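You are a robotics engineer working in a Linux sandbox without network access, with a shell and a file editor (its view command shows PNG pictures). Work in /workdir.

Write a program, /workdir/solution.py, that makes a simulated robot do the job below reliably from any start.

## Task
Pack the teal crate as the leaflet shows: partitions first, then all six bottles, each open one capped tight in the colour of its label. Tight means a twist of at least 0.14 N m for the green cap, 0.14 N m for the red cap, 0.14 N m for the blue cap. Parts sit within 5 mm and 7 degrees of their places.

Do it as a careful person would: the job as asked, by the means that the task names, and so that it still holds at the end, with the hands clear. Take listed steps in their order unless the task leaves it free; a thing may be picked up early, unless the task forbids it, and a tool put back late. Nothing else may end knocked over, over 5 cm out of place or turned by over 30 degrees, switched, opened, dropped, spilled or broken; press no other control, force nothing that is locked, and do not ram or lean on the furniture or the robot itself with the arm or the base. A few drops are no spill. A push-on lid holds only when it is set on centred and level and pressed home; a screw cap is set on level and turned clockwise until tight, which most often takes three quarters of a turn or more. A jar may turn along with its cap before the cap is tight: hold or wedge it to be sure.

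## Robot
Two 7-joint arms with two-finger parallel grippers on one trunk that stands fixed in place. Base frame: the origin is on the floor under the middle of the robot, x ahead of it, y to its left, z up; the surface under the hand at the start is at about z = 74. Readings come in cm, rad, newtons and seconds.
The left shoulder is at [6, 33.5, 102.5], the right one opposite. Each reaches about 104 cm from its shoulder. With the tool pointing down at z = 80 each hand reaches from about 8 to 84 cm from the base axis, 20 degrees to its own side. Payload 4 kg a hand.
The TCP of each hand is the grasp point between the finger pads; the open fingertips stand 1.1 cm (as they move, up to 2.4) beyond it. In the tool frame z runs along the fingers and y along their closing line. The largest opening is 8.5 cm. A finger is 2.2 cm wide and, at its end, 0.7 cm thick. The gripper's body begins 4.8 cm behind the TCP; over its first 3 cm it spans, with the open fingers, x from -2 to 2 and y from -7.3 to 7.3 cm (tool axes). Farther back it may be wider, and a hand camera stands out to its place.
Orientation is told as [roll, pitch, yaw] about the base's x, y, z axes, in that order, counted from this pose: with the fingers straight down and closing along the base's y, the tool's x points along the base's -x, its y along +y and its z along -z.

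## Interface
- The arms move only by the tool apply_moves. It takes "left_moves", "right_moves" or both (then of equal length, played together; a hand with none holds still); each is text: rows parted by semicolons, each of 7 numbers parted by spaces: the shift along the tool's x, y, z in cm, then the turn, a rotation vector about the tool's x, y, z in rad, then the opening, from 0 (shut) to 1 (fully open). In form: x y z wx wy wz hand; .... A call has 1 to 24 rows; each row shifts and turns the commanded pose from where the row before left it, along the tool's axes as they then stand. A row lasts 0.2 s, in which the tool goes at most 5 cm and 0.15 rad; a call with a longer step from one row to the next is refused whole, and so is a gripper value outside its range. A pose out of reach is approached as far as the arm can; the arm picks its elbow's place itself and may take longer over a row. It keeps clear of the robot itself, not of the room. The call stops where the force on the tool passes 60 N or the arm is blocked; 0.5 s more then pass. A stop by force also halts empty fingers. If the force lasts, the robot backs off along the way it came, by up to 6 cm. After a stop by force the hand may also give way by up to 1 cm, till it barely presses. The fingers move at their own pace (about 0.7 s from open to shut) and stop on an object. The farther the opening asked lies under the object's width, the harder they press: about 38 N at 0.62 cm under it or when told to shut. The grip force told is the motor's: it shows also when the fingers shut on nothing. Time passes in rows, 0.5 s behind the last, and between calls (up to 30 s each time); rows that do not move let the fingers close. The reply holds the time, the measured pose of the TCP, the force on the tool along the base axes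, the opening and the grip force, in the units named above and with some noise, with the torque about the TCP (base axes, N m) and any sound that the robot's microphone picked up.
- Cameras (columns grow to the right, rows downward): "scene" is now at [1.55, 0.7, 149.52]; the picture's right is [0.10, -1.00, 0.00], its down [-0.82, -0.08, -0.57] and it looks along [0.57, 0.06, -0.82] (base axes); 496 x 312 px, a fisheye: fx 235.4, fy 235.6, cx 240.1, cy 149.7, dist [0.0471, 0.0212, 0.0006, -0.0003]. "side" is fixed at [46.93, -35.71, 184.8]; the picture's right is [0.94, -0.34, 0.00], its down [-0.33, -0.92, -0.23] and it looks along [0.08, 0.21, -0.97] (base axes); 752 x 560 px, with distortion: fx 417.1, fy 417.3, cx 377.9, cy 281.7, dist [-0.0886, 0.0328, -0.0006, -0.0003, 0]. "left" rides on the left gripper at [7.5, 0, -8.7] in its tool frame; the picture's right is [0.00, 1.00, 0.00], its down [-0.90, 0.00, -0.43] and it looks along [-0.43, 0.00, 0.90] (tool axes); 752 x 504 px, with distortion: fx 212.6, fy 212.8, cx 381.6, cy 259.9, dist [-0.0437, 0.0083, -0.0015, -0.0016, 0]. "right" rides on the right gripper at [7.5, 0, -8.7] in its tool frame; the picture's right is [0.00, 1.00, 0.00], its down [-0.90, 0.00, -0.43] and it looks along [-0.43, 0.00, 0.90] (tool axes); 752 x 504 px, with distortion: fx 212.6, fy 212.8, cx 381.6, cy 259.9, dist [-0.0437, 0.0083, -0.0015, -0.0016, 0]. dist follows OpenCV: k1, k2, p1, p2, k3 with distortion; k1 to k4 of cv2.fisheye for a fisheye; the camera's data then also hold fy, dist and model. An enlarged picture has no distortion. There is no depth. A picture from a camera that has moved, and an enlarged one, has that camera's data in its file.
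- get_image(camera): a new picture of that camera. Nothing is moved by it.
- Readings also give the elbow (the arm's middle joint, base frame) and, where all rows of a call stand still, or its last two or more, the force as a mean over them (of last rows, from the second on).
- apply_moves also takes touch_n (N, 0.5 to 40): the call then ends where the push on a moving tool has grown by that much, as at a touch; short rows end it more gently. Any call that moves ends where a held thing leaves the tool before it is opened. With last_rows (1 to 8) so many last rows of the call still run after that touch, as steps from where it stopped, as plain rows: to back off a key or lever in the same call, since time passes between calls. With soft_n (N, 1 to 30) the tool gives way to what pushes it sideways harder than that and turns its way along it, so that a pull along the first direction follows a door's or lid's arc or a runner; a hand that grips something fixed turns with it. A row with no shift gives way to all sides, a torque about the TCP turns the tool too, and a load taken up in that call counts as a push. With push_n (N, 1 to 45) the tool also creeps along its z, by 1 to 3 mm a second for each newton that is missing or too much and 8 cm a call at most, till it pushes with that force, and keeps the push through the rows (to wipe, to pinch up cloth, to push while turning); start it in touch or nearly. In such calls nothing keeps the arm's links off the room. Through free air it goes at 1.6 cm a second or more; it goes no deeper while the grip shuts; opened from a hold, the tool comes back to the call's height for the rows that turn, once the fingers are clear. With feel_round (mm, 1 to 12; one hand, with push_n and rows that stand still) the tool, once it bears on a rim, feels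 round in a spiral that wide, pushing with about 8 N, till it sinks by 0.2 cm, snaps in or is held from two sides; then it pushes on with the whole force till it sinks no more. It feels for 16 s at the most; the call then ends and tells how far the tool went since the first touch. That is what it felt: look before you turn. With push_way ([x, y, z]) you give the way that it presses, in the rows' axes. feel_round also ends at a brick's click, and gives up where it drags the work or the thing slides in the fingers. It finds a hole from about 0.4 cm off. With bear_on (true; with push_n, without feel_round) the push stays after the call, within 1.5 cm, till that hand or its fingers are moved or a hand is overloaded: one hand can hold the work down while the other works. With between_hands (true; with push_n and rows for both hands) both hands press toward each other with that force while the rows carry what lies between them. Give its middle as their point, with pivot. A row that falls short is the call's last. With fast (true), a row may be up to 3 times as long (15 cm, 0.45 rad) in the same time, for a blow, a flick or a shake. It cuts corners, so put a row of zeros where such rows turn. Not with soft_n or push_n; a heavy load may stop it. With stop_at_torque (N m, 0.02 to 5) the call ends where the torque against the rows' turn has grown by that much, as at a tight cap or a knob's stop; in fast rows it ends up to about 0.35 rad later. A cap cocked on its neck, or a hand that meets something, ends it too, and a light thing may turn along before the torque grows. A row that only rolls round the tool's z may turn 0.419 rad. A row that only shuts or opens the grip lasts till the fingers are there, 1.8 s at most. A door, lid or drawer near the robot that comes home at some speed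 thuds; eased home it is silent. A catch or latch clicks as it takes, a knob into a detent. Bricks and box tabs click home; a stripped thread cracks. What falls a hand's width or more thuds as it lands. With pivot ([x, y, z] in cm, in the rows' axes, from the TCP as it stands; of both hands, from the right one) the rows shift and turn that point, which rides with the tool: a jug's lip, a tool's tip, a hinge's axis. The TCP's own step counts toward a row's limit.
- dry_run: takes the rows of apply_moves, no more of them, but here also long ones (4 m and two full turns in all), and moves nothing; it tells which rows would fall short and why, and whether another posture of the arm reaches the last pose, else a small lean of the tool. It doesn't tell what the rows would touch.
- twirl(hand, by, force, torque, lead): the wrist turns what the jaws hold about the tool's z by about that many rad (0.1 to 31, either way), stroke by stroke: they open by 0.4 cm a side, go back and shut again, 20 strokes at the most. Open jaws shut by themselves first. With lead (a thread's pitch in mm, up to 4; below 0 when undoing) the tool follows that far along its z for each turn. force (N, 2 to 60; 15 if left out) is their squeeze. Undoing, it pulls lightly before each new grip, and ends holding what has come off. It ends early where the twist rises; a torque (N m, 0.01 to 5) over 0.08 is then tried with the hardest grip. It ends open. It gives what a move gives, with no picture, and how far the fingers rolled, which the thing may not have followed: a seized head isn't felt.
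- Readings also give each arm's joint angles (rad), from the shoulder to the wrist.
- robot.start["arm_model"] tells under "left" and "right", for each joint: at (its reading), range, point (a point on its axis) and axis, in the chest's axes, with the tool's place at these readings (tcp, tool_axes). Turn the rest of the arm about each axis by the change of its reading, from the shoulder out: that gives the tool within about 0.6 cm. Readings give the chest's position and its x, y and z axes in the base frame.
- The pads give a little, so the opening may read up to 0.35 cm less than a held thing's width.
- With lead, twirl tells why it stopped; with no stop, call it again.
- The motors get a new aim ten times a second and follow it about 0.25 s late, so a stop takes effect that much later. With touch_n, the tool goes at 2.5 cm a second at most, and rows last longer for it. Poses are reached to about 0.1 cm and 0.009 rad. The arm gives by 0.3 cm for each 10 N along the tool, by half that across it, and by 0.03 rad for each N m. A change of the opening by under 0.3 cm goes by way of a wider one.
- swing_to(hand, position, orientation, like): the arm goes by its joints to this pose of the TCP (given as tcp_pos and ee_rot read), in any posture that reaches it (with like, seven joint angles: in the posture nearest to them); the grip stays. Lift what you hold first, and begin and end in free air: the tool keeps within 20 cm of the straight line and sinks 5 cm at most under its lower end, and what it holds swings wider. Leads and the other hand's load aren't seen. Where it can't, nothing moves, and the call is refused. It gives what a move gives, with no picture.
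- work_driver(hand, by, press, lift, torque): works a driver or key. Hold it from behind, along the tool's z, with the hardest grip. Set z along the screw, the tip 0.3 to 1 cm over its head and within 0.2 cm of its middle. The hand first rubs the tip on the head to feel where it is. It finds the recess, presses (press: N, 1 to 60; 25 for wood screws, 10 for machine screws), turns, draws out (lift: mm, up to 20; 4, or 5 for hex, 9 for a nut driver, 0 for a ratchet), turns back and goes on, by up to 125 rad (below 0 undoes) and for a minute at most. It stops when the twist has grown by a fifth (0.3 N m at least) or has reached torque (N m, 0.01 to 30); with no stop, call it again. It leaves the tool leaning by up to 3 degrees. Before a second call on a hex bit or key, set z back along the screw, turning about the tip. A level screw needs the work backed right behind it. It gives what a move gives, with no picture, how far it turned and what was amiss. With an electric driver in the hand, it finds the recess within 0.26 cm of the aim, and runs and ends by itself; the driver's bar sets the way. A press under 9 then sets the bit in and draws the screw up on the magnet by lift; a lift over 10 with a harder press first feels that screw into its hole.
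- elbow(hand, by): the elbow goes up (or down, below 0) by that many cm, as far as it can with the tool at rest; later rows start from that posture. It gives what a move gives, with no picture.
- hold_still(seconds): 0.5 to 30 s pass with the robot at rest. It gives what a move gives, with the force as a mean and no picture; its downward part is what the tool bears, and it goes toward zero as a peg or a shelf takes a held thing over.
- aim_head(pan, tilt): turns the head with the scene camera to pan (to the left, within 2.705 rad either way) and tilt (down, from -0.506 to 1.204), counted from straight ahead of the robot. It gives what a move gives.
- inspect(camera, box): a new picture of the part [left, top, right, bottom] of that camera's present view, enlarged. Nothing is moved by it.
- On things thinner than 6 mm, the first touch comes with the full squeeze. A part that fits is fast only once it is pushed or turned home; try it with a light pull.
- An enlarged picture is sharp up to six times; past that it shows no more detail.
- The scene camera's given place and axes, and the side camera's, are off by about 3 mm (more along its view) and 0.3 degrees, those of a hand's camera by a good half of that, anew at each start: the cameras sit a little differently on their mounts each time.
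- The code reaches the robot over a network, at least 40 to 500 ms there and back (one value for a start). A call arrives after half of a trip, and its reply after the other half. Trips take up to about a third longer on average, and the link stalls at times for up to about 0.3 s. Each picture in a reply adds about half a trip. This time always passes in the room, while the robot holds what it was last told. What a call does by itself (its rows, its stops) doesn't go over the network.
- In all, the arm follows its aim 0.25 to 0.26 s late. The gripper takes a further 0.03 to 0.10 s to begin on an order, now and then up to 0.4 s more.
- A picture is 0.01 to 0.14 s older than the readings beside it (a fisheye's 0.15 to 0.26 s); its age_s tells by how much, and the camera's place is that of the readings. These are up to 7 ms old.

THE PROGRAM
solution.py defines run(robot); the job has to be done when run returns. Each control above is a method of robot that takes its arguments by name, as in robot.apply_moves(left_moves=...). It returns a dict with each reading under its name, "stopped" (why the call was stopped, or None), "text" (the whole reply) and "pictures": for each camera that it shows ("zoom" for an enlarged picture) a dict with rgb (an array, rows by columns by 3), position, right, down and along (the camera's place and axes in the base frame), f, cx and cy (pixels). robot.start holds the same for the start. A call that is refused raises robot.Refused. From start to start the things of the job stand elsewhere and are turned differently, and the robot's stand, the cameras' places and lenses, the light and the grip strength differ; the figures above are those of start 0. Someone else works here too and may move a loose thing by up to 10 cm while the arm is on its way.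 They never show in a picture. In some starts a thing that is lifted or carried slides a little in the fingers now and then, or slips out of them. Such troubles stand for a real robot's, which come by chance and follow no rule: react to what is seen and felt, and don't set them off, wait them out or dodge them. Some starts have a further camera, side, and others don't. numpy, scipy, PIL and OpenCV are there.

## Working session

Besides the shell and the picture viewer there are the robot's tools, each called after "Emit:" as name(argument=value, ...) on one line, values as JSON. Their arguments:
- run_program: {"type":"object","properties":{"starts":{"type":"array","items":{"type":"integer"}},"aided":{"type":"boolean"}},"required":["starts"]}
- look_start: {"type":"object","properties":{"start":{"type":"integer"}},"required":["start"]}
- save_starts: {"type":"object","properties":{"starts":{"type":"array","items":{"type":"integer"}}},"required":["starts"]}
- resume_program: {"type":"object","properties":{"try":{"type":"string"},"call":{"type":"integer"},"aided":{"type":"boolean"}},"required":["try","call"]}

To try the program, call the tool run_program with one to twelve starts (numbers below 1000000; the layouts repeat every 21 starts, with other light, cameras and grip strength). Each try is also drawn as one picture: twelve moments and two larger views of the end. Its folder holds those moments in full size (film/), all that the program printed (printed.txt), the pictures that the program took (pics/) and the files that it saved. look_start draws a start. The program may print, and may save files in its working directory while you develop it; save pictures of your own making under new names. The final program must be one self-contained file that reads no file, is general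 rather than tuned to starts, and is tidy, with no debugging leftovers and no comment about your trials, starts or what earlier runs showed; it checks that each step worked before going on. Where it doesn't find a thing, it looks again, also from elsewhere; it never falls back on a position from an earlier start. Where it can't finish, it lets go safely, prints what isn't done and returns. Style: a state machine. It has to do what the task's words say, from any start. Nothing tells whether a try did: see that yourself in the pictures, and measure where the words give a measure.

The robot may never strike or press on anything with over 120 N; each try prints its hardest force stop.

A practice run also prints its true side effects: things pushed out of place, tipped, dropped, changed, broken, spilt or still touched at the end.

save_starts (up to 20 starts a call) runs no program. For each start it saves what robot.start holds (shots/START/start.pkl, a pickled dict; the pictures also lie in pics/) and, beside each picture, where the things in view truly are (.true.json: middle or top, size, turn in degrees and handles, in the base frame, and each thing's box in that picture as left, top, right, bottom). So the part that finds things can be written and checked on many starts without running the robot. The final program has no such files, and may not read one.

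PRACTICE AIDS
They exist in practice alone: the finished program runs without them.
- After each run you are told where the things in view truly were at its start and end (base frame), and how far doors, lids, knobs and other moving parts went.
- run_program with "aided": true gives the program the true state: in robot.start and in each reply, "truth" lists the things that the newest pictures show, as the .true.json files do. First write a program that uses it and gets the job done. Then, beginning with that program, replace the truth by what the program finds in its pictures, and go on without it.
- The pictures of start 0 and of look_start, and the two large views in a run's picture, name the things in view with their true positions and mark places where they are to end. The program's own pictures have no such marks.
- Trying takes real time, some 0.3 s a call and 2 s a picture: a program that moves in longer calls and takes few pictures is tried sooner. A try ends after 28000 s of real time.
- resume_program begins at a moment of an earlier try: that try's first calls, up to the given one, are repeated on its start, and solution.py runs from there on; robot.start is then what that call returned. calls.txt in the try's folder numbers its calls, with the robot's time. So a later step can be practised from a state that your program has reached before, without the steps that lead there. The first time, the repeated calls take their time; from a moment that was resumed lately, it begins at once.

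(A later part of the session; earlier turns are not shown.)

```bash
cd /workdir && cat src/3b_eyes.py | sed -n 28,230p; cat dev/watch.py dev/drop.py dev/drop_modes.py
```

```text
        xs, ys = thing.position[:2, None] + step * np.arange(-(reach // step), reach // step + 1)
    yaw = -np.pi / 2 if thing.frame is None else pose_of(thing.frame)[5]
    x, y, yaw = grid(xs, ys, [0] if thing.round else yaw + np.arange(-6, 6) * np.pi / 12).T
    return at(x, y, TABLE, yaw=yaw)


class Eyes:
    """Takes the pictures and keeps the things' frames up to date."""

    def __init__(self, robot, arms, things):
        self.robot, self.arms, self.things = robot, {arm.name: arm for arm in arms}, things
        self.lenses = dict(robot.start["pictures"])
        self.mounts = {arm.name: np.linalg.inv(frame(arm.pose)) @ camera_frame(self.lenses[arm.name]) for arm in arms}
        self.corrections = {arm.name: np.eye(4) for arm in arms}
        self.head_shift = np.zeros(3)
        self.table_colours = {}
        robot.aim_head(pan=0.0, tilt=0.9)
        self.lenses["scene"] = robot.get_image(camera="scene")["pictures"]["scene"]

    # Pictures

    def box(self, camera, points):
        """The part of a camera's view in which the points lie."""
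        lens, arm = self.lenses[camera], self.arms.get(camera)
        local = carried(np.linalg.inv(frame(arm.pose) @ self.mounts[camera] if arm else camera_frame(lens)), points)
        radius = np.minimum(np.arctan2(norm(local[:, :2]), local[:, 2]), 1.2)
        if lens.get("model") != "fisheye":
            radius = np.tan(radius)
        radius *= 1 + lens["dist"][0] * radius ** 2 + lens["dist"][1] * radius ** 4
        pixels = local[:, :2] * (lens["f"] * radius / norm(local[:, :2]))[:, None] + (lens["cx"], lens["cy"])
        size = np.array(lens["rgb"].shape[1::-1]) - 1
        low = np.clip(pixels.min(0), 0, size - 40)
        return [int(value) for value in (*low, *np.clip(pixels.max(0), low + 40, size))]

    def robot_solids(self, camera):
        """The parts of the robot that may be in a camera's way."""
        solids, cube = [], grid(*[(-6, 6)] * 3)
        for name, arm in self.arms.items():
            solids += [carried(frame(arm.pose), grid(*box) * (1, side, 1))
                       for box in hand_boxes(arm.width)[:4 if name == camera else None] for side in (1, -1)]
            if name != camera:
                solids += [point + cube for point in arm.links(arm.joints)]
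        return solids

    def picture(self, camera, points):
        """An enlarged picture of the points, with its colours relative to the table's."""
        arm = self.arms.get(camera)
        data = (arm or self.arms["left"]).call("inspect", camera=camera, box=self.box(camera, points))["pictures"]["zoom"]
        place = camera_frame(data)
        if arm:
            mount = self.mounts[camera]
            place[:3, 3] = arm.pose[:3] + place[:3, :3] @ mount[:3, :3].T @ mount[:3, 3]
            place = place @ self.corrections[camera]
        else:
            place[:3, 3] += self.head_shift
        picture = Picture(data, place, self.robot_solids(camera))
        colour = picture.table_colour()
        if colour is not None:
            self.table_colours[camera] = colour
        picture.rgb /= self.table_colours.get(camera, 170.0)
        return picture

    def overview(self, camera, ys=WORKSPACE[1]):
        return self.picture(camera, grid(np.linspace(*WORKSPACE[0], 5), np.linspace(*ys, 7), (TABLE, CLEAR)))

    def head_views(self):
        return [self.overview("scene", ys) for ys in ((WORKSPACE[1][0], 6), (-10, WORKSPACE[1][1]))]

    def mask(self, pictures, thing):
        """Marks what the other things hide of the given one."""
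        solids, lookalikes = [], []
        for other in self.things:
            if other.frame is None or other is thing or other.bottle and other.packed:
                continue
            if other is not thing.bottle or not thing.packed:
                (lookalikes if other.colour == thing.colour else solids).extend(other.solids())
        for picture in pictures:
            picture.hide_behind(solids, lookalikes)

    # Calibration

    def calibrate_hand(self, arm, pictures, crate):
        """Finds how the hand's camera sits on its mount, from pictures of the crate from several sides."""
        def place(change, picture):
            return picture.camera @ np.linalg.inv(picture.camera @ frame(change[6:])) @ crate.frame @ frame(change[:6])

        self.mask(pictures, crate)
        fit = align(crate.pieces(), pictures, place, [0.3, 0.3, 0, 0, 0, 0.015] + [0.17] * 3 + [0.003] * 3)
        if fit.quality < 0.6:
            raise Trouble(f"its pictures from the {arm.name} hand do not agree")
        self.corrections[arm.name] = self.corrections[arm.name] @ frame(fit.change[6:])
        self.put(crate, crate.frame @ frame(fit.change[:6]))

    def calibrate_head(self, crate):
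        pictures = [self.picture("scene", crate.surroundings(8))]
        self.mask(pictures, crate)
        seen = seek(crate.pieces(), pictures, places(crate, 2), SPREAD["crate"])
        if seen.score > SURE["crate"]:
            self.head_shift += crate.position - seen.frame[:3, 3]

    # Finding things

    def put(self, thing, place):
        """Notes a thing's new frame; what stands in it has moved along."""
        for part in self.things:
            if part.base is thing and part.frame is not None:
                part.frame = place @ np.linalg.inv(thing.frame) @ part.frame
        thing.frame = place

    def find(self, thing, pictures, frames, least=SURE):
        """Looks for the thing near the given frames. Tells whether it is there."""
        self.mask(pictures, thing)
        return self.accept(thing, seek(thing.pieces(), pictures, frames, SPREAD[thing.kind]), least[thing.kind])

    def accept(self, thing, seen, least):
        if seen.score > least:
            self.put(thing, seen.frame)
        return seen.score > least

    def find_tumbled(self, thing, pictures, points):
        """Looks for a part that may lie any way round, at the given points. Tells whether it is there."""
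        self.mask(pictures, thing)
        if not self.accept(thing, seek_tumbled(thing, pictures, points), 1.2 * SURE[thing.kind]):
            return False
        if thing.kind != "bottle":
            ways = sorted((thing.frame, thing.frame @ at(z=thing.height, roll=np.pi)), key=lambda way: -way[2, 2])
            upper, lower = (unevenness(pictures, carried(way, thing.plain_patch())) for way in ways)
            thing.frame = ways[int(upper > (0.22 if thing.round else lower))]
        thing.rest()
        return True

    def find_plates(self, pictures, holder):
        """Finds the partitions that are not yet packed in the holder's grooves, the long one first.

        If only one of two short ones is there, it counts as the second.
        """
        def best(plate, groove):
            room = 9.6 - plate.length / 2
            x, y = grid(np.arange(-room, room, 0.2), groove + np.arange(-0.6, 0.7, 0.2)).T
            return seek(plate.pieces(), pictures, holder.frame @ at(x, y, GROOVE_FLOOR), SPREAD["plate"])

        plates = [thing for thing in self.things if thing.kind == "plate" and not thing.packed]
        for plate in plates:
            plate.frame, plate.base = None, holder
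        self.mask(pictures, plates[0])
        shorts = {groove: best(plates[-1], groove) for groove in GROOVES}
        for plate in sorted(plates[::-1], key=lambda plate: -plate.length):
            seen = {groove: best(plate, groove) for groove in shorts}
            groove = max(seen, key=lambda groove: seen[groove].score)
            if self.accept(plate, seen[groove], max(SURE["plate"], 0.7 * shorts[groove].score)):
                del shorts[groove]
            else:
                plate.lose()

    def locate(self, arm, thing):
        """Looks closely at a thing where it is thought to be, if need be with the head too. Tells whether it is there."""
        in_holder, pictures = thing.base and not thing.packed, []
        for camera in (arm.name, "scene"):
            pictures.append(self.picture(camera, thing.base.surroundings(2) if in_holder else thing.surroundings(2.5)))
            if in_holder and not self.find(thing.base, pictures, places(thing.base, 2), LIKELY):
                continue
            self.mask(pictures, thing)
            pieces, fallen = thing.pieces(), thing.fallen
            spread, pivot = (np.repeat((0.3, 0.03), 3), thing.middle) if fallen else (np.array(SPREAD[thing.kind]), None)
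            seen = [sight(pieces, pictures, thing.frame, share * spread, pivot)
                    for share in (0.5, 1.2)[:1 + (thing.round or fallen)]]
            if thing.base is None and not fallen:
                seen.append(seek(pieces, pictures, places(thing, 2.5), spread))
            if self.accept(thing, max(seen, key=lambda sighting: sighting.score), LIKELY[thing.kind]):
                if fallen:
                    thing.rest()
                return True
        return False

    def locate_mouth(self, arm, bottle):
        """Finds the mouth of an open bottle that stands right under the hand's camera."""
        mouth = bottle.position + (0, 0, 13.0)
        bottle.frame = at(*ring_middle(self.picture(arm.name, mouth + ring(3, 0)), mouth) - (0, 0, 13.0))

    def refresh(self, arm):
        """Looks over the table and follows the loose things that have been moved. Tells whether there were any."""
        pictures, moved = [self.overview("scene"), self.overview(arm.name)], False
        for thing in self.things:
            if thing.frame is not None and thing.base is None and thing is not arm.load and not thing.fallen:
                self.mask(pictures, thing)
                before, frames = thing.frame, places(thing, 12)
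                here, *around = colour_scores(thing.pieces(), np.vstack([before[None], frames]), pictures)
                gone = here < 0.8 * max(around) and (thing.kind != "cap" or here < 0.2)
                if gone and self.find(thing, pictures, frames):
                    moved |= distance(before, thing.frame) > 1
        return moved

    def in_hand(self, arm, hold):
        """The hand's frame in that of its load, as seen. A partition shows only its edge to the hand that holds it."""
        load, hand = arm.load, frame(arm.pose)
        cameras, swing = (self.lenses.keys() - {"side"}, 0.08) if load.kind == "plate" else ([arm.name], 0.02)
        pictures = [self.picture(camera, load.surroundings(2)) for camera in sorted(cameras)]
        self.mask(pictures, load)
        seen = sight(load.pieces(), pictures, hand @ np.linalg.inv(hold), (0.15, 0.03, 0.5, 0, swing, 0),
                     hand @ at(z=-1.4))
        return np.linalg.inv(seen.frame) @ hand


# ---- dev only: logging
import pickle, time, traceback
np.set_printoptions(precision=2, suppress=True, linewidth=200)
TRUE_NAME = {"crate": "refill crate", "first short partition": "short partition", "second short partition": "short partition"}
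DEV = dict(state="", seen=[], n=0, packer=None, calls=0, T0=time.time(), truth=[])
def say(*a):
    with open("log.txt", "a") as f: print(*a, file=f)
def note(truth):
    if not truth: return
    DEV["truth"] = truth
    names = {t["name"] for t in truth}
    keep = [t for t in DEV["seen"] if t["name"] not in names or (t["name"] == "short partition" and sum(u["name"] == "short partition" for u in truth) < 2 and all(norm(np.subtract(t["centre"], u["centre"])) > 3 for u in truth if u["name"] == t["name"]))]
    for t in truth:
        old = [u for u in DEV["seen"] if u["name"] == t["name"]]
        pk = DEV["packer"]
        if old and pk and TRUE_NAME.get(pk.thing.name, pk.thing.name) != t["name"] and min(norm(np.subtract(u["centre"], t["centre"])) for u in old) > 0.7:
            say("   TRUE MOVE", t["name"], [u["centre"] for u in old], "->", t["centre"], "tilt", t["tilt"], "yaw", t["yaw"])
    DEV["seen"] = keep + list(truth)
def versus(thing, F):
    c = [t for t in DEV["seen"] if t["name"] == TRUE_NAME.get(thing.name, thing.name)]
    if not c or thing.kind == "leaflet": return ""
    mid = lambda t: carried(F, np.array([[0, 0, t["size"][2] / 2]]))[0]
    t = min(c, key=lambda t: norm(np.subtract(t["centre"], mid(t))))
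    s = f"err {mid(t) - t['centre']}"
    if not thing.round: s += f" yaw {(np.degrees(pose_of(F)[5]) - t['yaw'] + 90) % 180 - 90:.1f}"
    return s + (f" TILT {t['tilt']}" if t["tilt"] else "") + ("" if any(t is u for u in DEV["truth"]) else " (old)")
class Spy:
    def __init__(self, robot): self._r = robot; self.start = robot.start; self.Refused = robot.Refused; note(robot.start.get("truth"))
    def __getattr__(self, k):
        f = getattr(self._r, k)
        def g(**a):
            r = f(**a); DEV["calls"] += 1
            if k in ("inspect", "get_image"): note(r.get("truth"))
            if r.get("stopped"): say("   stop:", DEV["calls"], str(r["stopped"])[:150])
            snd = [l for l in r.get("text", "").splitlines() if "sound" in l.lower() or "thud" in l.lower() or "crack" in l.lower()]
            if snd: say("   sound:", snd)
            if k == "inspect": DEV["zoom"] = r["pictures"]["zoom"]
            return r
        return g
def patch(cls, name):
    def deco(g):
        f = getattr(cls, name); setattr(cls, name, lambda self, *a, **k: g(f, self, *a, **k))
    return deco
@patch(Eyes, "picture")
def _(f, self, camera, points):
    p = f(self, camera, points); d = dict(DEV["zoom"]); d["rgb"] = cv2.imencode(".png", d["rgb"])[1]; pk = DEV["packer"]
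    pickle.dump(dict(pic=d, n=DEV["n"], arm=camera, cam=p.camera, table=self.table_colours.get(camera, 170.0), tag=DEV["state"], name=pk.thing.name, solids=self.robot_solids(camera),
                     hands={a.name: (a.pose, a.width, a.load and a.load.name, a.hold) for a in pk.arms}, seen=list(DEV["seen"]), truth=DEV["truth"], time=pk.arm.readings["time_s"],
                     belief={t.name: (t.frame, t.base and t.base.name, t.capped) for t in self.things}), open("log.pkl", "ab"))
    DEV["n"] += 1
    return p
@patch(Eyes, "accept")
def _(f, self, thing, seen, least):
    r = f(self, thing, seen, least)
    say(f"   see#{DEV['n'] - 1} {thing.name}: {'ok' if r else 'NO'} {seen.score:.2f}={seen.colour:.2f}*{seen.fit.quality:.2f} n{seen.fit.points}", pose_of(seen.frame)[[0, 1, 2, 5]], f"t{np.degrees(lean_of(seen.frame)):.0f}", versus(thing, seen.frame))
    return r
@patch(Eyes, "calibrate_hand")
def _(f, self, arm, pictures, crate):
    f(self, arm, pictures, crate); c = pose_of(self.corrections[arm.name]); say("   cal", arm.name, c[:3], np.degrees(c[3:]), versus(crate, crate.frame))
@patch(Eyes, "calibrate_head")
def _(f, self, crate):
    f(self, crate); say("   cal head", self.head_shift)
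@patch(Eyes, "locate_mouth")
def _(f, self, arm, bottle):
    b = bottle.frame; r = f(self, arm, bottle); say(f"   mouth#{DEV['n'] - 1} moved", bottle.position - b[:3, 3], versus(bottle, bottle.frame)); return r
@patch(Eyes, "in_hand")
def _(f, self, arm, *a):
    h = f(self, arm, *a); hand = frame(arm.pose); pk = DEV["packer"]
    d = pose_of(h @ np.linalg.inv(arm.grasp.hold))
    say(f"   inhand#{DEV['n'] - 1} vs plan {d[:3]} {np.degrees(d[4]):.1f} w {arm.width} plan:", versus(arm.load, hand @ np.linalg.inv(arm.grasp.hold)), "seen:", versus(arm.load, hand @ np.linalg.inv(h)))
    return h
@patch(Arm, "move")
def _(f, self, *poses, **k):
    r = f(self, *poses, **k)
    if r or "push_n" in k or "touch_n" in k: say(f"   move {'stopped' if r else 'done'} off {(self.pose - poses[-1])}", "F", self.reading("ft_force"), "T", self.reading("torque"), "w", self.width)
    return r
@patch(Arm, "wait")
def _(f, self, *a):
    f(self, *a)
    if DEV["state"] == "tighten": say("   twist", self.reading("torque"), self.reading("ft_force"), self.width, self.reading("gripper_force"), round(self.pose[5], 2))
def watch(name):
    @patch(Packer, name)
    def _(f, self):
        DEV["state"], DEV["packer"] = name, self; t0 = time.process_time()
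        say(f"{self.arm.readings['time_s']:7.1f} c{DEV['calls']} {name} [{self.thing.name}] real {time.time() - DEV['T0']:.0f}")
        try: return f(self)
        except Trouble as e:
            say("   TROUBLE", e)
            if DEV.get("quit"): self.thing.failures = 99
            raise
        except Exception: say(traceback.format_exc()); print(traceback.format_exc()); self.thing.failures = 99; raise
        finally: say(f"     .. {self.arm.name} {self.arm.aim} cpu {time.process_time() - t0:.1f}")
for _n in "survey calibrate choose_side choose_part find_partitions approach grasp lift carry line_up insert screw release hold_bottle take_cap tighten let_go inspect_work recover look_in_crate finish find_fallen lift_fallen hand_over land drag".split():
    if hasattr(Packer, _n): watch(_n)
def run(robot):
    pickle.dump(dict(robot.start), open("start.pkl", "wb"))
    Packer(Spy(robot)).run()

# ---- dev only: opens the fingers on the way, to practise what follows a drop
DROP = dict(rows=None, done=set(), rng=None, want=lambda thing: True, tip=0)
_call = Arm.call
def _drop_call(self, control, **a):
    key = f"{self.name}_moves"
    if control == "apply_moves" and self.load and DROP["rows"] is not None and key in a:
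        rows = [r.split() for r in a[key].split(";")]
        k = 0 if DEV["state"] == "insert" else DROP["rows"]
        if k < len(rows):
            rows = rows[:min(k, 8)] if DROP["tip"] else rows[:k + 3]
            if DROP["tip"]:
                n = int(DROP["tip"] / 0.14); rows += [["0", "0", "0", "0", "0.14", "0", "0"] for _ in range(n)]; k = len(rows)
            rows += [["0"] * 7 for _ in range(3)]
            for r in rows[k:]: r[6] = f"{(self.grasp.width + (3.5 if DROP['tip'] else 1.2)) / 8.5:.3f}"
            say("   DROP", self.load.name, "from", self.load.position, DEV["state"])
            DROP["rows"] = None; DROP["done"].add(self.load.name)
            _call(self, control, **{key: ";".join(" ".join(r) for r in rows[:24])}); _call(self, "hold_still", seconds=1.0)
            self.aim = self.pose; self.opening = self.width
            raise Trouble("dropped on purpose")
        DROP["rows"] -= len(rows)
    return _call(self, control, **a)
Arm.call = _drop_call
@patch(Packer, "lift")
def _(f, self):
    rng = DROP["rng"] = DROP["rng"] or np.random.default_rng(int(1000 * self.crate.position[0]))
    DROP["rows"] = None
    if self.thing.name not in DROP["done"] and DROP["want"](self.thing):
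        far = norm((self.seat()[:3, 3] - self.thing.position)[:2]) / 2
        DROP["rows"] = int(rng.uniform(12, 12 + far) if self.thing.kind == "plate" else rng.uniform(7, 7 + far))
        DROP["tip"] = 0.45 if self.thing.kind == "bottle" else 0
    return f(self)
@patch(Packer, "approach")
def _(f, self):
    DROP["rows"] = None
    r = f(self); x = self.rescue
    if x: say(f"   RESCUE {self.thing.middle[:3, 3]} tilt {np.degrees(lean_of(self.thing.frame)):.0f} cost {x.cost:.1f} pick {x.pick.arm.name} w{x.pick.width} lean {np.degrees(lean_of(frame(x.pick.route[2]))):.0f} at {x.pick.hold[:3, 3]} land {x.landing.arm.name} at {x.landing.hold[:3, 3]}", x.giving and (x.giving.route[1], x.taking.route[1]))
    return r
@patch(Arm, "take")
def _(f, self, thing, grasp):
    try: f(self, thing, grasp)
    finally: say("   take", self.name, "w", self.width, "for", grasp.width, "F", self.reading("ft_force"))

# ---- dev only: practises the rescue of one kind of thing
MODES = {55.8: ("plate", -3.1), 55.7: ("plate", 3.6), 67.9: ("bottle", -2), 67.5: ("plate", -11.5), 59.8: ("cap", -2.6), 60.6: ("bottle", 1.9),
         57.3: ("plate", -8.5), 55.3: ("plate", 3.1), 69.2: ("cap", 3.3), 56.1: ("plate", -22), 62.9: ("bottle", 4.1)}
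def _choose(self):
    DROP["rows"] = None
    x = min(MODES, key=lambda x: abs(x - DEV["crate0"][0]) + abs(MODES[x][1] - DEV["crate0"][1])); mode = MODES[x][0]
    for self.thing in self.parts:
        t = self.thing
        if t.kind != mode or t.packed or t.kind == "bottle" and not t.capped: continue
        if t.failures > 4:
            if t.kind == "plate": return None
            continue
        if t.frame is None: return self.find_partitions if t.kind == "plate" else self.find_fallen
        if t.round and t.name in DROP["done"] and not t.fallen: continue
        if t.bottle and t.name not in DROP["done"]:
            DROP["done"].add(t.name); t.frame = t.frame @ at(z=t.height, roll=np.pi)
        return self.approach
    return None
Packer.choose_part = _choose
_run = run
def run(robot):
    DEV["crate0"] = [t for t in robot.start["truth"] if t["name"] == "refill crate"][0]["centre"]
    _run(robot)
```

```bash
cd /workdir && for s in 105 106; do echo "=== $s"; grep -v "^     \.\." runs/021_start$s/log.txt | awk '/choose_side/{f=1} f' | cut -c1-230 | grep -v "see#.*\(bottle\|cap\|leaflet\):" | head -110; done
```

```text
=== 105
  114.3 c37 choose_side [crate] real 130
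   see#18 crate: ok 0.65=0.80*0.81 n315 [55.79 -3.11 74.   -0.69] t0 err [-0.01 -0.01  0.  ] yaw -0.3
   see#18 partition holder: ok 0.57=0.92*0.62 n129 [71.84 18.99 74.   -1.22] t0 err [-0.16 -0.01  0.  ] yaw 0.3 (old)
  114.3 c41 find_partitions [long partition] real 168
   see#19 partition holder: ok 0.64=0.90*0.70 n146 [71.94 18.95 74.   -1.22] t0 err [-0.06 -0.05  0.  ] yaw -0.1
   see#20 long partition: ok 0.48=0.91*0.53 n96 [75.59 20.31 74.6  -1.22] t0 err [0.09 0.01 0.  ] yaw -0.1
   see#20 second short partition: ok 0.61=0.97*0.62 n96 [72.69 17.14 74.6  -1.22] t0 err [0.09 0.04 0.  ] yaw -0.2
   see#20 first short partition: ok 0.54=0.96*0.57 n96 [67.74 19.59 74.6  -1.22] t0 err [ 0.04 -0.01  0.  ] yaw -0.1
  137.7 c45 approach [long partition] real 185
   see#23 partition holder: ok 0.72=0.90*0.80 n153 [72.01 19.07 74.   -1.22] t0 err [0.01 0.07 0.  ] yaw -0.1
   see#23 long partition: ok 0.56=0.93*0.60 n96 [75.57 20.37 74.6  -1.22] t0 err [0.07 0.07 0.  ] yaw -0.1
  142.4 c49 grasp [long partition] real 200
   see#24 partition holder: ok 0.54=0.70*0.78 n105 [71.96 18.98 74.   -1.22] t0 err [-0.04 -0.02  0.  ] yaw -0.0
   see#24 long partition: ok 0.50=0.83*0.61 n80 [75.53 20.29 74.6  -1.22] t0 err [ 0.03 -0.01  0.  ] yaw -0.1
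   move done off [-0.04  0.03  0.05 -0.    0.    0.  ] F [0.4 0.5 0.7] T [-0.06  0.   -0.03] w 2.58
   take left w 0.26 for 0.3 F [0.3 0.2 0.4]
  154.8 c56 lift [long partition] real 211
  158.3 c58 carry [long partition] real 215
   DROP long partition from [75.36 20.23 78.91] carry
   TROUBLE dropped on purpose
  166.7 c62 recover [long partition] real 229
   see#30 crate: ok 0.63=0.79*0.79 n248 [55.79 -3.12 74.   -0.68] t0 err [-0.01 -0.02  0.  ] yaw -0.2
   see#30 partition holder: ok 0.49=0.59*0.83 n80 [71.71 19.   74.   -1.22] t0 err [-0.19  0.    0.  ] yaw -0.0 (old)
  177.5 c71 look_in_crate [long partition] real 254
   see#31 crate: ok 0.68=0.75*0.91 n146 [55.8  -3.11 74.   -0.69] t0 err [ 0.   -0.01  0.  ] yaw -0.2
   see#32 long partition: NO 0.00=0.05*0.05 n78 [55.74 -3.05 74.5  -0.69] t0 err [ -7.16 -10.45   3.4 ] yaw 8.7 TILT 90
   see#33 long partition: NO 0.00=0.02*0.03 n154 [55.74 -3.05 74.5  -0.69] t0 err [ -7.16 -10.45   3.4 ] yaw 8.7 TILT 90
  197.7 c76 find_partitions [long partition] real 274
   see#34 partition holder: ok 0.77=0.97*0.79 n153 [71.88 18.96 74.   -1.22] t0 err [-0.02 -0.04  0.  ] yaw -0.1
   see#35 long partition: NO 0.28=0.64*0.43 n82 [67.61 19.69 74.6  -1.23] t0 err [ 4.71 12.29  3.5 ] yaw -22.3 TILT 90
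   see#35 second short partition: ok 0.64=0.97*0.65 n96 [72.59 17.12 74.6  -1.22] t0 err [-0.01  0.02  0.  ] yaw -0.1
   see#35 first short partition: ok 0.61=0.97*0.63 n96 [67.64 19.57 74.6  -1.23] t0 err [ 0.04 -0.03  0.  ] yaw -0.2
  216.2 c81 find_fallen [long partition] real 294
   see#39 long partition: ok 0.70=0.96*0.73 n66 [60.69  5.38 74.29  2.31] t91 err [ 0.01 -0.01  0.16] yaw 0.2 TILT 90
   see#42 long partition: ok 0.68=0.98*0.70 n391 [60.71  5.4  74.17  2.3 ] t90 err [0.05 0.01 0.07] yaw -0.1 TILT 90
  247.0 c92 approach [long partition] real 346
   RESCUE [62.95  7.41 74.15] tilt 90 cost 11.2 pick left w5.85 lean 0 at [6.3  1.65 3.  ] land right at [0.   0.   6.03] (array([ 59.29,   0.47, 115.35,  -0.62,  -0.14,   0.11]), array([ 53.41,  -3.62, 114.9 ,  -0.95,   0.14,   3
  257.9 c95 grasp [long partition] real 362
   see#45 long partition: ok 0.57=0.93*0.62 n145 [60.63  5.48 74.17  2.3 ] t90 err [-0.04  0.09  0.07] yaw -0.1 TILT 90
   move done off [ 0.02 -0.01  0.02 -0.    0.   -0.01] F [-0.8 -0.2  0. ] T [0.03 0.01 0.  ] w 7.23
   take left w 6.0 for 5.85 F [ 0.2 -0.4  2.1]
  270.0 c102 lift_fallen [long partition] real 376
  276.6 c104 hand_over [long partition] real 388
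   see#46 long partition: ok 0.52=0.75*0.69 n83 [ 53.28   1.24 111.27   0.11] t54 err [ 0.   -0.01 -0.08] yaw 0.3 TILT 55
   move done off [-0.03 -0.04 -0.01 -0.   -0.    0.  ] F [-0.4 -0.2 -0.1] T [-0.01  0.04  0.01] w 1.64
   take right w 0.28 for 0.3 F [0.5 1.7 1.3]
  317.7 c117 land [long partition] real 448
  323.0 c118 carry [long partition] real 455
  337.2 c123 line_up [long partition] real 482
   inhand#51 vs plan [-0.03  0.01  0.32] -0.2 w 0.28 plan: err [-0.05  0.09  0.36] yaw -0.4 seen: err [-0.03  0.05  0.03] yaw -0.4
   see#52 crate: ok 0.67=0.74*0.90 n124 [55.75 -3.1  74.   -0.69] t0 err [-0.05 -0.    0.  ] yaw -0.3
  337.2 c127 insert [long partition] real 493
   move done off [ 0.15  0.04 -0.09  0.   -0.   -0.  ] F [ 0.1 -0.1  0.1] T [ 0.01  0.   -0.03] w 0.28
   move done off [ 0.03  0.03 -0.    0.    0.   -0.  ] F [-0.9  0.5  0.5] T [0.02 0.01 0.  ] w 0.28
   stop: 136 stopped in row 16 (right hand): the force on the tool changed by as much as was asked; the commanded pose now lies on the row's line, as far along as 
   move stopped off [ 0.09  0.04  0.97  0.    0.   -0.  ] F [-0.3 -0.3  0.3] T [0.06 0.04 0.  ] w 0.28
  359.4 c136 release [long partition] real 523
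   see#53 crate: ok 0.86=0.94*0.92 n196 [55.8  -3.11 74.   -0.68] t0 err [-0.   -0.01  0.  ] yaw -0.1
   see#54 long partition: ok 0.69=0.84*0.82 n77 [55.83 -3.05 74.5  -0.68] t0 err [ 0.03 -0.05  0.  ] yaw -0.1
  365.0 c141 approach [first short partition] real 534
   see#57 partition holder: ok 0.70=0.97*0.73 n161 [71.87 18.98 74.   -1.22] t0 err [-0.03 -0.02  0.  ] yaw -0.0
   see#57 first short partition: ok 0.83=0.97*0.85 n96 [67.66 19.55 74.6  -1.22] t0 err [ 0.06 -0.05  0.  ] yaw -0.1
  380.0 c146 grasp [first short partition] real 557
   see#58 partition holder: ok 0.48=0.72*0.66 n126 [71.86 19.   74.   -1.22] t0 err [-0.04  0.    0.  ] yaw 0.1
   see#58 first short partition: ok 0.74=0.97*0.76 n96 [67.63 19.57 74.6  -1.22] t0 err [ 0.03 -0.03  0.  ] yaw -0.0
   move done off [-0.05  0.15  0.04 -0.   -0.   -0.  ] F [ 0.7 -0.7  0. ] T [ 0.01 -0.01  0.01] w 2.56
   take left w 0.29 for 0.3 F [-0.5 -0.8 -0.2]
  396.9 c157 lift [first short partition] real 573
  400.4 c159 carry [first short partition] real 578
   DROP first short partition from [67.66 19.4  78.88] carry
   TROUBLE dropped on purpose
  408.9 c163 recover [first short partition] real 592
   see#64 crate: ok 0.58=0.71*0.82 n270 [55.78 -3.09 74.   -0.68] t0 err [-0.02  0.01  0.  ] yaw -0.1
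   see#64 partition holder: ok 0.57=0.74*0.77 n95 [71.76 18.95 74.   -1.22] t0 err [-0.14 -0.05  0.  ] yaw 0.3 (old)
  417.6 c172 look_in_crate [first short partition] real 641
   see#65 crate: ok 0.83=0.90*0.92 n196 [55.78 -3.11 74.   -0.68] t0 err [-0.02 -0.01  0.  ] yaw -0.1
   see#66 first short partition: NO 0.00=0.02*0.03 n91 [53.8  -1.24 74.5   0.89] t0 err [-10.2  -10.34   2.3 ] yaw 70.9 TILT 84
   see#67 first short partition: NO 0.00=0.02*0.05 n162 [53.7  -1.35 74.5   0.89] t0 err [-10.3  -10.45   2.3 ] yaw 70.9 TILT 84
  441.8 c177 find_partitions [first short partition] real 664
   see#68 partition holder: ok 0.74=0.97*0.76 n156 [71.89 18.97 74.   -1.22] t0 err [-0.01 -0.03  0.  ] yaw 0.1
   see#69 second short partition: ok 0.61=0.97*0.63 n96 [72.6  17.14 74.6  -1.22] t0 err [ 0.   -0.06  0.  ] yaw 0.2
   see#69 first short partition: NO 0.02=0.15*0.16 n96 [66.95 18.65 74.6  -1.22] t0 err [-5.65  1.45  0.  ] yaw 0.2
  460.2 c182 find_fallen [first short partition] real 680
   see#73 first short partition: ok 0.74=0.97*0.77 n84 [64.93 11.89 75.48 -0.33] t95 err [-0.02 -0.04  0.04] yaw 0.9 TILT 84
   see#76 first short partition: ok 0.74=0.98*0.75 n377 [63.02  6.23 74.98  2.8 ] t85 err [-0.02 -0.05  0.04] yaw 0.4 TILT 84
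  491.1 c193 approach [first short partition] real 728
   RESCUE [63.98  9.05 75.24] tilt 85 cost 14.0 pick left w5.85 lean 30 at [-2.03  1.9   3.  ] land right at [3.12 0.   5.98] (array([ 55.24,   3.81, 110.6 ,  -0.15,  -0.81,   5.64]), array([ 56.3 ,  -0.66, 114.84,   0.87,  -1.03,
  509.7 c196 grasp [first short partition] real 759
   see#79 first short partition: ok 0.69=0.97*0.71 n162 [63.01  6.24 75.12  2.79] t85 err [-0.03 -0.03  0.2 ] yaw 0.1 TILT 84
   move done off [ 0.07 -0.03 -0.03  0.   -0.    0.01] F [-0.2 -0.3  0. ] T [-0.01  0.   -0.03] w 7.26
   stop: 207 stopped in row 1 (left hand): the held thing left the tool; the commanded pose is now the measured one
   move stopped off [ 0.06  0.04  0.35 -0.01  0.01 -0.  ] F [ 1.1 -0.3 -0.1] T [-0.05 -0.03  0.  ] w 0.0
   take left w 0.0 for 5.85 F [ 1.1 -0.3 -0.1]
   TROUBLE the fingers of the left hand shut to 0.0 cm
  526.8 c207 recover [first short partition] real 774
   see#83 crate: ok 0.59=0.74*0.81 n307 [55.78 -3.09 74.   -0.68] t0 err [-0.02  0.01  0.  ] yaw -0.1
   see#83 partition holder: ok 0.56=0.70*0.80 n85 [71.9  19.09 74.   -1.21] t0 err [-0.    0.09  0.  ] yaw 0.7 (old)
  537.2 c216 find_partitions [first short partition] real 811
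   see#84 partition holder: ok 0.65=0.89*0.73 n144 [72.04 19.16 74.   -1.21] t0 err [ 0.04 -0.04  0.  ] yaw -0.2
   see#85 second short partition: ok 0.67=0.97*0.69 n96 [72.71 17.34 74.6  -1.21] t0 err [0.01 0.04 0.  ] yaw -0.1
   see#85 first short partition: NO 0.04=0.31*0.14 n96 [68.74 16.26 74.6  -1.22] t0 err [-3.96 -1.04  0.  ] yaw -0.9
  556.7 c220 find_fallen [first short partition] real 827
   see#89 first short partition: ok 0.72=0.96*0.75 n85 [63.56  6.95 74.99 -0.24] t85 err [0.04 0.06 0.04] yaw 0.3 TILT 84
   see#92 first short partition: ok 0.73=0.98*0.74 n374 [64.89 12.71 75.47  2.9 ] t95 err [ 0.01 -0.    0.01] yaw -0.0 TILT 84
  585.9 c231 approach [first short partition] real 866
   RESCUE [64.21  9.8  75.21] tilt 85 cost 13.9 pick left w5.85 lean 30 at [-2.03  1.9   3.  ] land right at [3.12 0.   5.98] (array([ 46.93,  -4.36, 112.29,  -0.66,  -0.81,   0.23]), array([ 49.87,  -6.1 , 117.52,   0.39,  -0.81,
  604.6 c234 grasp [first short partition] real 891
   see#95 first short partition: NO 0.01=0.49*0.01 n160 [63.86  6.82 74.93  2.9 ] t85 err [ 3.44 -2.87  1.  ] yaw 1.0 TILT 90
   see#96 first short partition: NO 0.02=0.50*0.04 n209 [62.95  7.14 74.41  2.91] t86 err [ 4.62 -4.64  0.53] yaw -0.5 TILT 90
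   TROUBLE the first short partition is not where it was
=== 106
  111.1 c37 choose_side [crate] real 128
   see#18 crate: ok 0.68=0.80*0.85 n302 [55.68  3.53 74.   -3.01] t0 err [-0.02  0.03  0.  ] yaw -0.7
   see#18 partition holder: ok 0.51=0.88*0.58 n144 [65.24 28.1  74.   -1.36] t0 err [-0.06 -0.    0.  ] yaw -0.1 (old)
  111.1 c41 find_partitions [long partition] real 188
   see#19 partition holder: ok 0.64=0.90*0.71 n147 [65.26 28.08 74.   -1.36] t0 err [-0.04 -0.02  0.  ] yaw 0.1
   see#20 long partition: ok 0.52=0.93*0.57 n96 [69.04 28.91 74.6  -1.36] t0 err [0.04 0.01 0.  ] yaw 0.0
   see#20 second short partition: ok 0.62=0.95*0.66 n96 [61.16 29.27 74.6  -1.36] t0 err [-0.04 -0.03  0.  ] yaw 0.1
   see#20 first short partition: ok 0.60=0.97*0.62 n96 [65.74 26.16 74.6  -1.36] t0 err [ 0.04 -0.04  0.  ] yaw 0.0
  141.2 c45 approach [long partition] real 209
   see#23 partition holder: ok 0.71=0.89*0.80 n133 [65.35 28.13 74.   -1.36] t0 err [0.05 0.03 0.  ] yaw 0.1
   see#23 long partition: ok 0.81=0.92*0.87 n86 [69.04 28.9  74.6  -1.36] t0 err [ 0.04 -0.    0.  ] yaw 0.1
  144.6 c49 grasp [long partition] real 222
   see#24 partition holder: ok 0.47=0.70*0.67 n105 [65.19 28.06 74.   -1.36] t0 err [-0.11 -0.04  0.  ] yaw -0.0
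   see#24 long partition: ok 0.70=0.84*0.84 n78 [68.91 28.85 74.6  -1.36] t0 err [-0.09 -0.05  0.  ] yaw -0.0
   move done off [-0.04  0.02  0.02  0.    0.   -0.  ] F [-0.1 -0.7  1.1] T [-0.01 -0.02 -0.01] w 2.58
   take left w 0.28 for 0.3 F [0.9 0.4 0.7]
  156.5 c56 lift [long partition] real 232
  160.0 c58 carry [long partition] real 237
   DROP long partition from [68.97 28.84 78.84] carry
   TROUBLE dropped on purpose
  167.3 c62 recover [long partition] real 249
   see#30 crate: ok 0.68=0.80*0.85 n292 [55.7   3.55 74.   -3.01] t0 err [-0.    0.05  0.  ] yaw -0.5
   see#30 partition holder: ok 0.44=0.58*0.76 n90 [65.03 28.09 74.   -1.37] t0 err [-0.17 -0.01  0.  ] yaw -0.3 (old)
  177.8 c71 find_partitions [long partition] real 287
   see#31 partition holder: ok 0.73=0.97*0.75 n145 [65.14 28.08 74.   -1.37] t0 err [-0.06 -0.02  0.  ] yaw -0.2
   see#32 long partition: NO 0.35=0.63*0.56 n96 [65.05 28.79 74.6  -1.37] t0 err [ 3.65 13.89  3.  ] yaw -45.4 TILT 81
   see#32 second short partition: ok 0.85=0.97*0.87 n96 [65.59 26.15 74.6  -1.37] t0 err [-0.01 -0.05  0.  ] yaw -0.3
   see#32 first short partition: ok 0.55=0.96*0.57 n96 [61.05 29.25 74.6  -1.37] t0 err [-0.05 -0.05  0.  ] yaw -0.3
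  196.6 c75 find_fallen [long partition] real 306
   see#36 long partition: ok 0.66=0.92*0.72 n57 [62.96 17.31 74.3  -0.58] t81 err [-0.04 -0.08  0.17] yaw 0.0 TILT 81
   see#39 long partition: ok 0.74=0.98*0.75 n372 [59.79 12.41 75.09 -0.57] t98 err [0.   0.   0.07] yaw 0.1 TILT 81
  226.0 c86 approach [long partition] real 353
   RESCUE [61.4  14.9  74.67] tilt 82 cost 11.2 pick left w5.85 lean 21 at [-6.97  1.9   3.  ] land right at [0.   0.   6.03] (array([ 39.18,   4.99, 111.62,   0.75,   0.54,   3.  ]), array([ 43.97,  -0.79, 113.84,  -0.92,   0.28,
  235.5 c89 grasp [long partition] real 369
   see#42 long partition: ok 0.66=0.95*0.69 n136 [63.11 17.28 74.3  -0.58] t81 err [ 0.1  -0.11  0.14] yaw -0.1 TILT 81
   move done off [-0.03 -0.05 -0.07 -0.    0.    0.  ] F [-0.2  0.1  0.3] T [ 0.   -0.04 -0.02] w 7.29
   take left w 0.0 for 5.85 F [0.4 1.  0.9]
   TROUBLE the fingers of the left hand shut to 0.0 cm
  247.1 c96 recover [long partition] real 382
   see#46 crate: ok 0.68=0.79*0.86 n295 [55.7   3.53 74.   -3.01] t0 err [-0.    0.03  0.  ] yaw 0.3
   see#46 partition holder: ok 0.46=0.58*0.80 n102 [65.06 28.09 74.   -1.37] t0 err [-0.14 -0.01  0.  ] yaw -0.5 (old)
  260.1 c105 find_partitions [long partition] real 416
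   see#47 partition holder: ok 0.62=0.81*0.76 n117 [65.18 28.09 74.   -1.36] t0 err [-0.02 -0.01  0.  ] yaw -0.1
   see#48 long partition: NO 0.28=0.75*0.38 n96 [65.4  27.2  74.6  -1.37] t0 err [ 4.2 13.5  3.5] yaw -60.3 TILT 90
   see#48 second short partition: ok 0.55=0.97*0.56 n96 [65.62 26.15 74.6  -1.37] t0 err [ 0.02 -0.05  0.  ] yaw -0.3
   see#48 first short partition: ok 0.53=0.96*0.56 n96 [61.05 29.25 74.6  -1.37] t0 err [-0.05 -0.05  0.  ] yaw -0.5
  276.0 c109 find_fallen [long partition] real 434
   see#52 long partition: ok 0.64=0.94*0.68 n61 [62.06 16.49 74.39 -0.32] t92 err [-0.08 -0.06  0.2 ] yaw -0.2 TILT 90
   see#55 long partition: ok 0.72=0.97*0.74 n374 [62.11 16.52 74.16  2.83] t90 err [-0.01 -0.03  0.08] yaw 0.2 TILT 90
  303.8 c120 approach [long partition] real 483
   RESCUE [61.19 13.67 74.15] tilt 90 cost 13.6 pick left w5.85 lean 20 at [ 6.97 -1.9   3.  ] land right at [0.   0.   6.03] (array([ 39.25,   8.62, 111.84,   0.97,   0.38,   3.07]), array([ 44.25,   3.06, 114.15,   0.68,  -0.17,
  317.9 c123 grasp [long partition] real 502
   see#58 long partition: ok 0.66=0.95*0.70 n133 [62.2  16.36 74.27  2.83] t90 err [ 0.09 -0.2   0.17] yaw 0.3 TILT 90
   move done off [ 0.01  0.01 -0.08  0.   -0.   -0.  ] F [-0.6 -0.5 -0.5] T [0.01 0.01 0.01] w 7.25
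   take left w 5.99 for 5.85 F [0.4 0.1 2.5]
  332.2 c132 lift_fallen [long partition] real 518
  338.7 c134 hand_over [long partition] real 528
   TRUE MOVE refill crate [[55.7, 3.5, 77.4]] -> [55.2, 3.0, 77.4] tilt 0 yaw -170.0
   see#59 long partition: NO 0.02=0.11*0.15 n73 [ 46.27   6.   109.77   2.74] t41 err [0.65 1.28 1.84] yaw 12.1 TILT 40
   see#60 long partition: NO 0.03=0.16*0.20 n152 [ 46.26   5.93 109.76   2.74] t40 err [0.65 1.25 1.85] yaw 11.9 TILT 40
   TROUBLE the long partition is not where it was
  372.0 c143 recover [long partition] real 571
   move done off [-0.04  0.01  0.11  0.    0.    0.  ] F [-0.3  1.3  0.2] T [-0.08 -0.04 -0.02] w 5.99
   stop: 149 stopped in row 19 (left hand): the force on the tool changed by as much as was asked; the commanded pose now lies on the row's line, as far along as t
   move stopped off [-0.18  0.08  0.64  0.    0.    0.  ] F [-0.1  0.   0.6] T [ 0.02 -0.03  0.  ] w 5.99
   see#64 crate: ok 0.70=0.80*0.87 n321 [55.13  2.99 74.   -2.97] t0 err [-0.07 -0.01  0.  ] yaw -0.0
   see#64 partition holder: ok 0.45=0.57*0.79 n107 [65.05 28.08 74.   -1.37] t0 err [-0.15 -0.02  0.  ] yaw -0.4 (old)
  402.6 c158 find_partitions [long partition] real 646
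   see#65 partition holder: ok 0.71=0.89*0.80 n143 [65.13 28.06 74.   -1.37] t0 err [-0.07 -0.04  0.  ] yaw -0.2
   see#66 long partition: NO 0.29=0.65*0.44 n96 [61.58 26.6  74.6  -1.37] t0 err [ 0.58 12.9   3.5 ] yaw -61.5 TILT 90
   see#66 second short partition: ok 0.61=0.96*0.64 n96 [61.04 29.27 74.6  -1.36] t0 err [-0.06 -0.03  0.  ] yaw -0.2
   see#66 first short partition: ok 0.60=0.97*0.62 n96 [65.59 26.14 74.6  -1.37] t0 err [-0.01 -0.06  0.  ] yaw -0.2
  426.2 c162 find_fallen [long partition] real 668
   see#70 long partition: ok 0.67=0.96*0.70 n64 [61.79 16.53 74.38  2.83] t91 err [-0.13 -0.03  0.22] yaw -0.7 TILT 90
   see#73 long partition: ok 0.73=0.97*0.75 n381 [61.88 16.52 74.22  2.84] t91 err [-0.01 -0.04  0.09] yaw -0.2 TILT 90
  458.5 c173 approach [long partition] real 713
   RESCUE [60.99 13.66 74.15] tilt 90 cost 11.8 pick right w5.85 lean 20 at [ 6.97 -1.9   3.  ] land left at [0.   0.   6.03] (array([ 51.39,   0.68, 118.07,  -0.76,   0.29,   3.14]), array([ 46.  ,   5.75, 115.5 ,   0.7 ,   0.53,
  484.3 c177 grasp [long partition] real 742
   see#76 long partition: ok 0.70=0.97*0.72 n158 [61.88 16.61 74.27  2.84] t90 err [-0.    0.05  0.18] yaw -0.2 TILT 90
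   move done off [ 0.02 -0.09 -0.01 -0.    0.   -0.  ] F [-0.7 -0.1 -0.3] T [-0.01  0.03 -0.01] w 7.25
   take right w 5.99 for 5.85 F [-0.6 -1.2  1.9]
  496.8 c184 lift_fallen [long partition] real 753
  503.3 c186 hand_over [long partition] real 761
   TROUBLE the right arm cannot swing there: it found no way there; nothing moved
  503.3 c186 recover [long partition] real 761
   move done off [-0.12 -0.07  0.01 -0.    0.   -0.  ] F [ 0.5 -0.2 -0.5] T [ 0.   -0.01  0.01] w 5.99
   stop: 193 stopped in row 20 (right hand): the force on the tool changed by as much as was asked; the commanded pose now lies on the row's line, as far along as 
   move stopped off [-0.18  0.08  0.64 -0.   -0.   -0.  ] F [0.  0.2 0.8] T [-0.04  0.01 -0.01] w 5.99
   see#80 crate: ok 0.69=0.81*0.86 n306 [55.13  2.98 74.   -2.96] t0 err [-0.07 -0.02  0.  ] yaw 0.2
   see#80 partition holder: ok 0.47=0.60*0.78 n104 [65.06 28.11 74.   -1.38] t0 err [-0.14  0.01  0.  ] yaw -0.8 (old)
  536.1 c201 find_partitions [long partition] real 822
   see#81 partition holder: ok 0.75=0.97*0.77 n144 [65.16 28.08 74.   -1.37] t0 err [-0.04 -0.02  0.  ] yaw -0.2
   see#82 long partition: NO 0.35=0.63*0.56 n96 [65.07 28.77 74.6  -1.37] t0 err [ 4.17 14.97  3.5 ] yaw -60.5 TILT 90
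   see#82 second short partition: ok 0.86=0.97*0.88 n96 [65.61 26.13 74.6  -1.37] t0 err [ 0.01 -0.07  0.  ] yaw -0.3
   see#82 first short partition: ok 0.53=0.96*0.55 n96 [61.06 29.25 74.6  -1.37] t0 err [-0.04 -0.05  0.  ] yaw -0.5
  556.3 c205 find_fallen [long partition] real 838
   see#86 long partition: ok 0.66=0.94*0.70 n65 [59.75 10.95 74.31  2.83] t89 err [-0.22  0.    0.25] yaw -0.0 TILT 90
   see#89 long partition: ok 0.71=0.97*0.73 n384 [59.96 10.94 74.22  2.83] t91 err [-0.04 -0.    0.08] yaw 0.4 TILT 90
  586.8 c216 approach [long partition] real 886
   RESCUE [60.86 13.8  74.15] tilt 90 cost 11.1 pick right w5.85 lean 20 at [ 6.97 -1.9   3.  ] land left at [0.   0.   6.03] (array([ 59.21, -10.22, 117.33,  -0.69,   0.53,   3.24]), array([ 54.3 ,  -5.67, 113.26,   0.69,   0.78,
  614.5 c220 grasp [long partition] real 912
   see#92 long partition: ok 0.71=0.97*0.73 n158 [61.72 16.68 74.27  2.84] t90 err [-0.08  0.02  0.18] yaw 0.5 TILT 90
   move done off [ 0.01 -0.02 -0.09  0.   -0.   -0.  ] F [-0.9 -0.1  0.1] T [ 0.03 -0.03  0.  ] w 7.24
   take right w 6.0 for 5.85 F [-1.7 -0.1  3.6]
  626.9 c227 lift_fallen [long partition] real 924
  633.6 c229 hand_over [long partition] real 930
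   TROUBLE the right arm cannot swing there: it found no way there; nothing moved
  633.6 c229 recover [long partition] real 930
   move done off [-0.07  0.01  0.02  0.    0.    0.  ] F [ 0.6 -0.1  0.1] T [ 0.01  0.01 -0.01] w 6.0
   stop: 236 stopped in row 20 (right hand): the force on the tool changed by as much as was asked; the commanded pose now lies on the row's line, as far along as 
```

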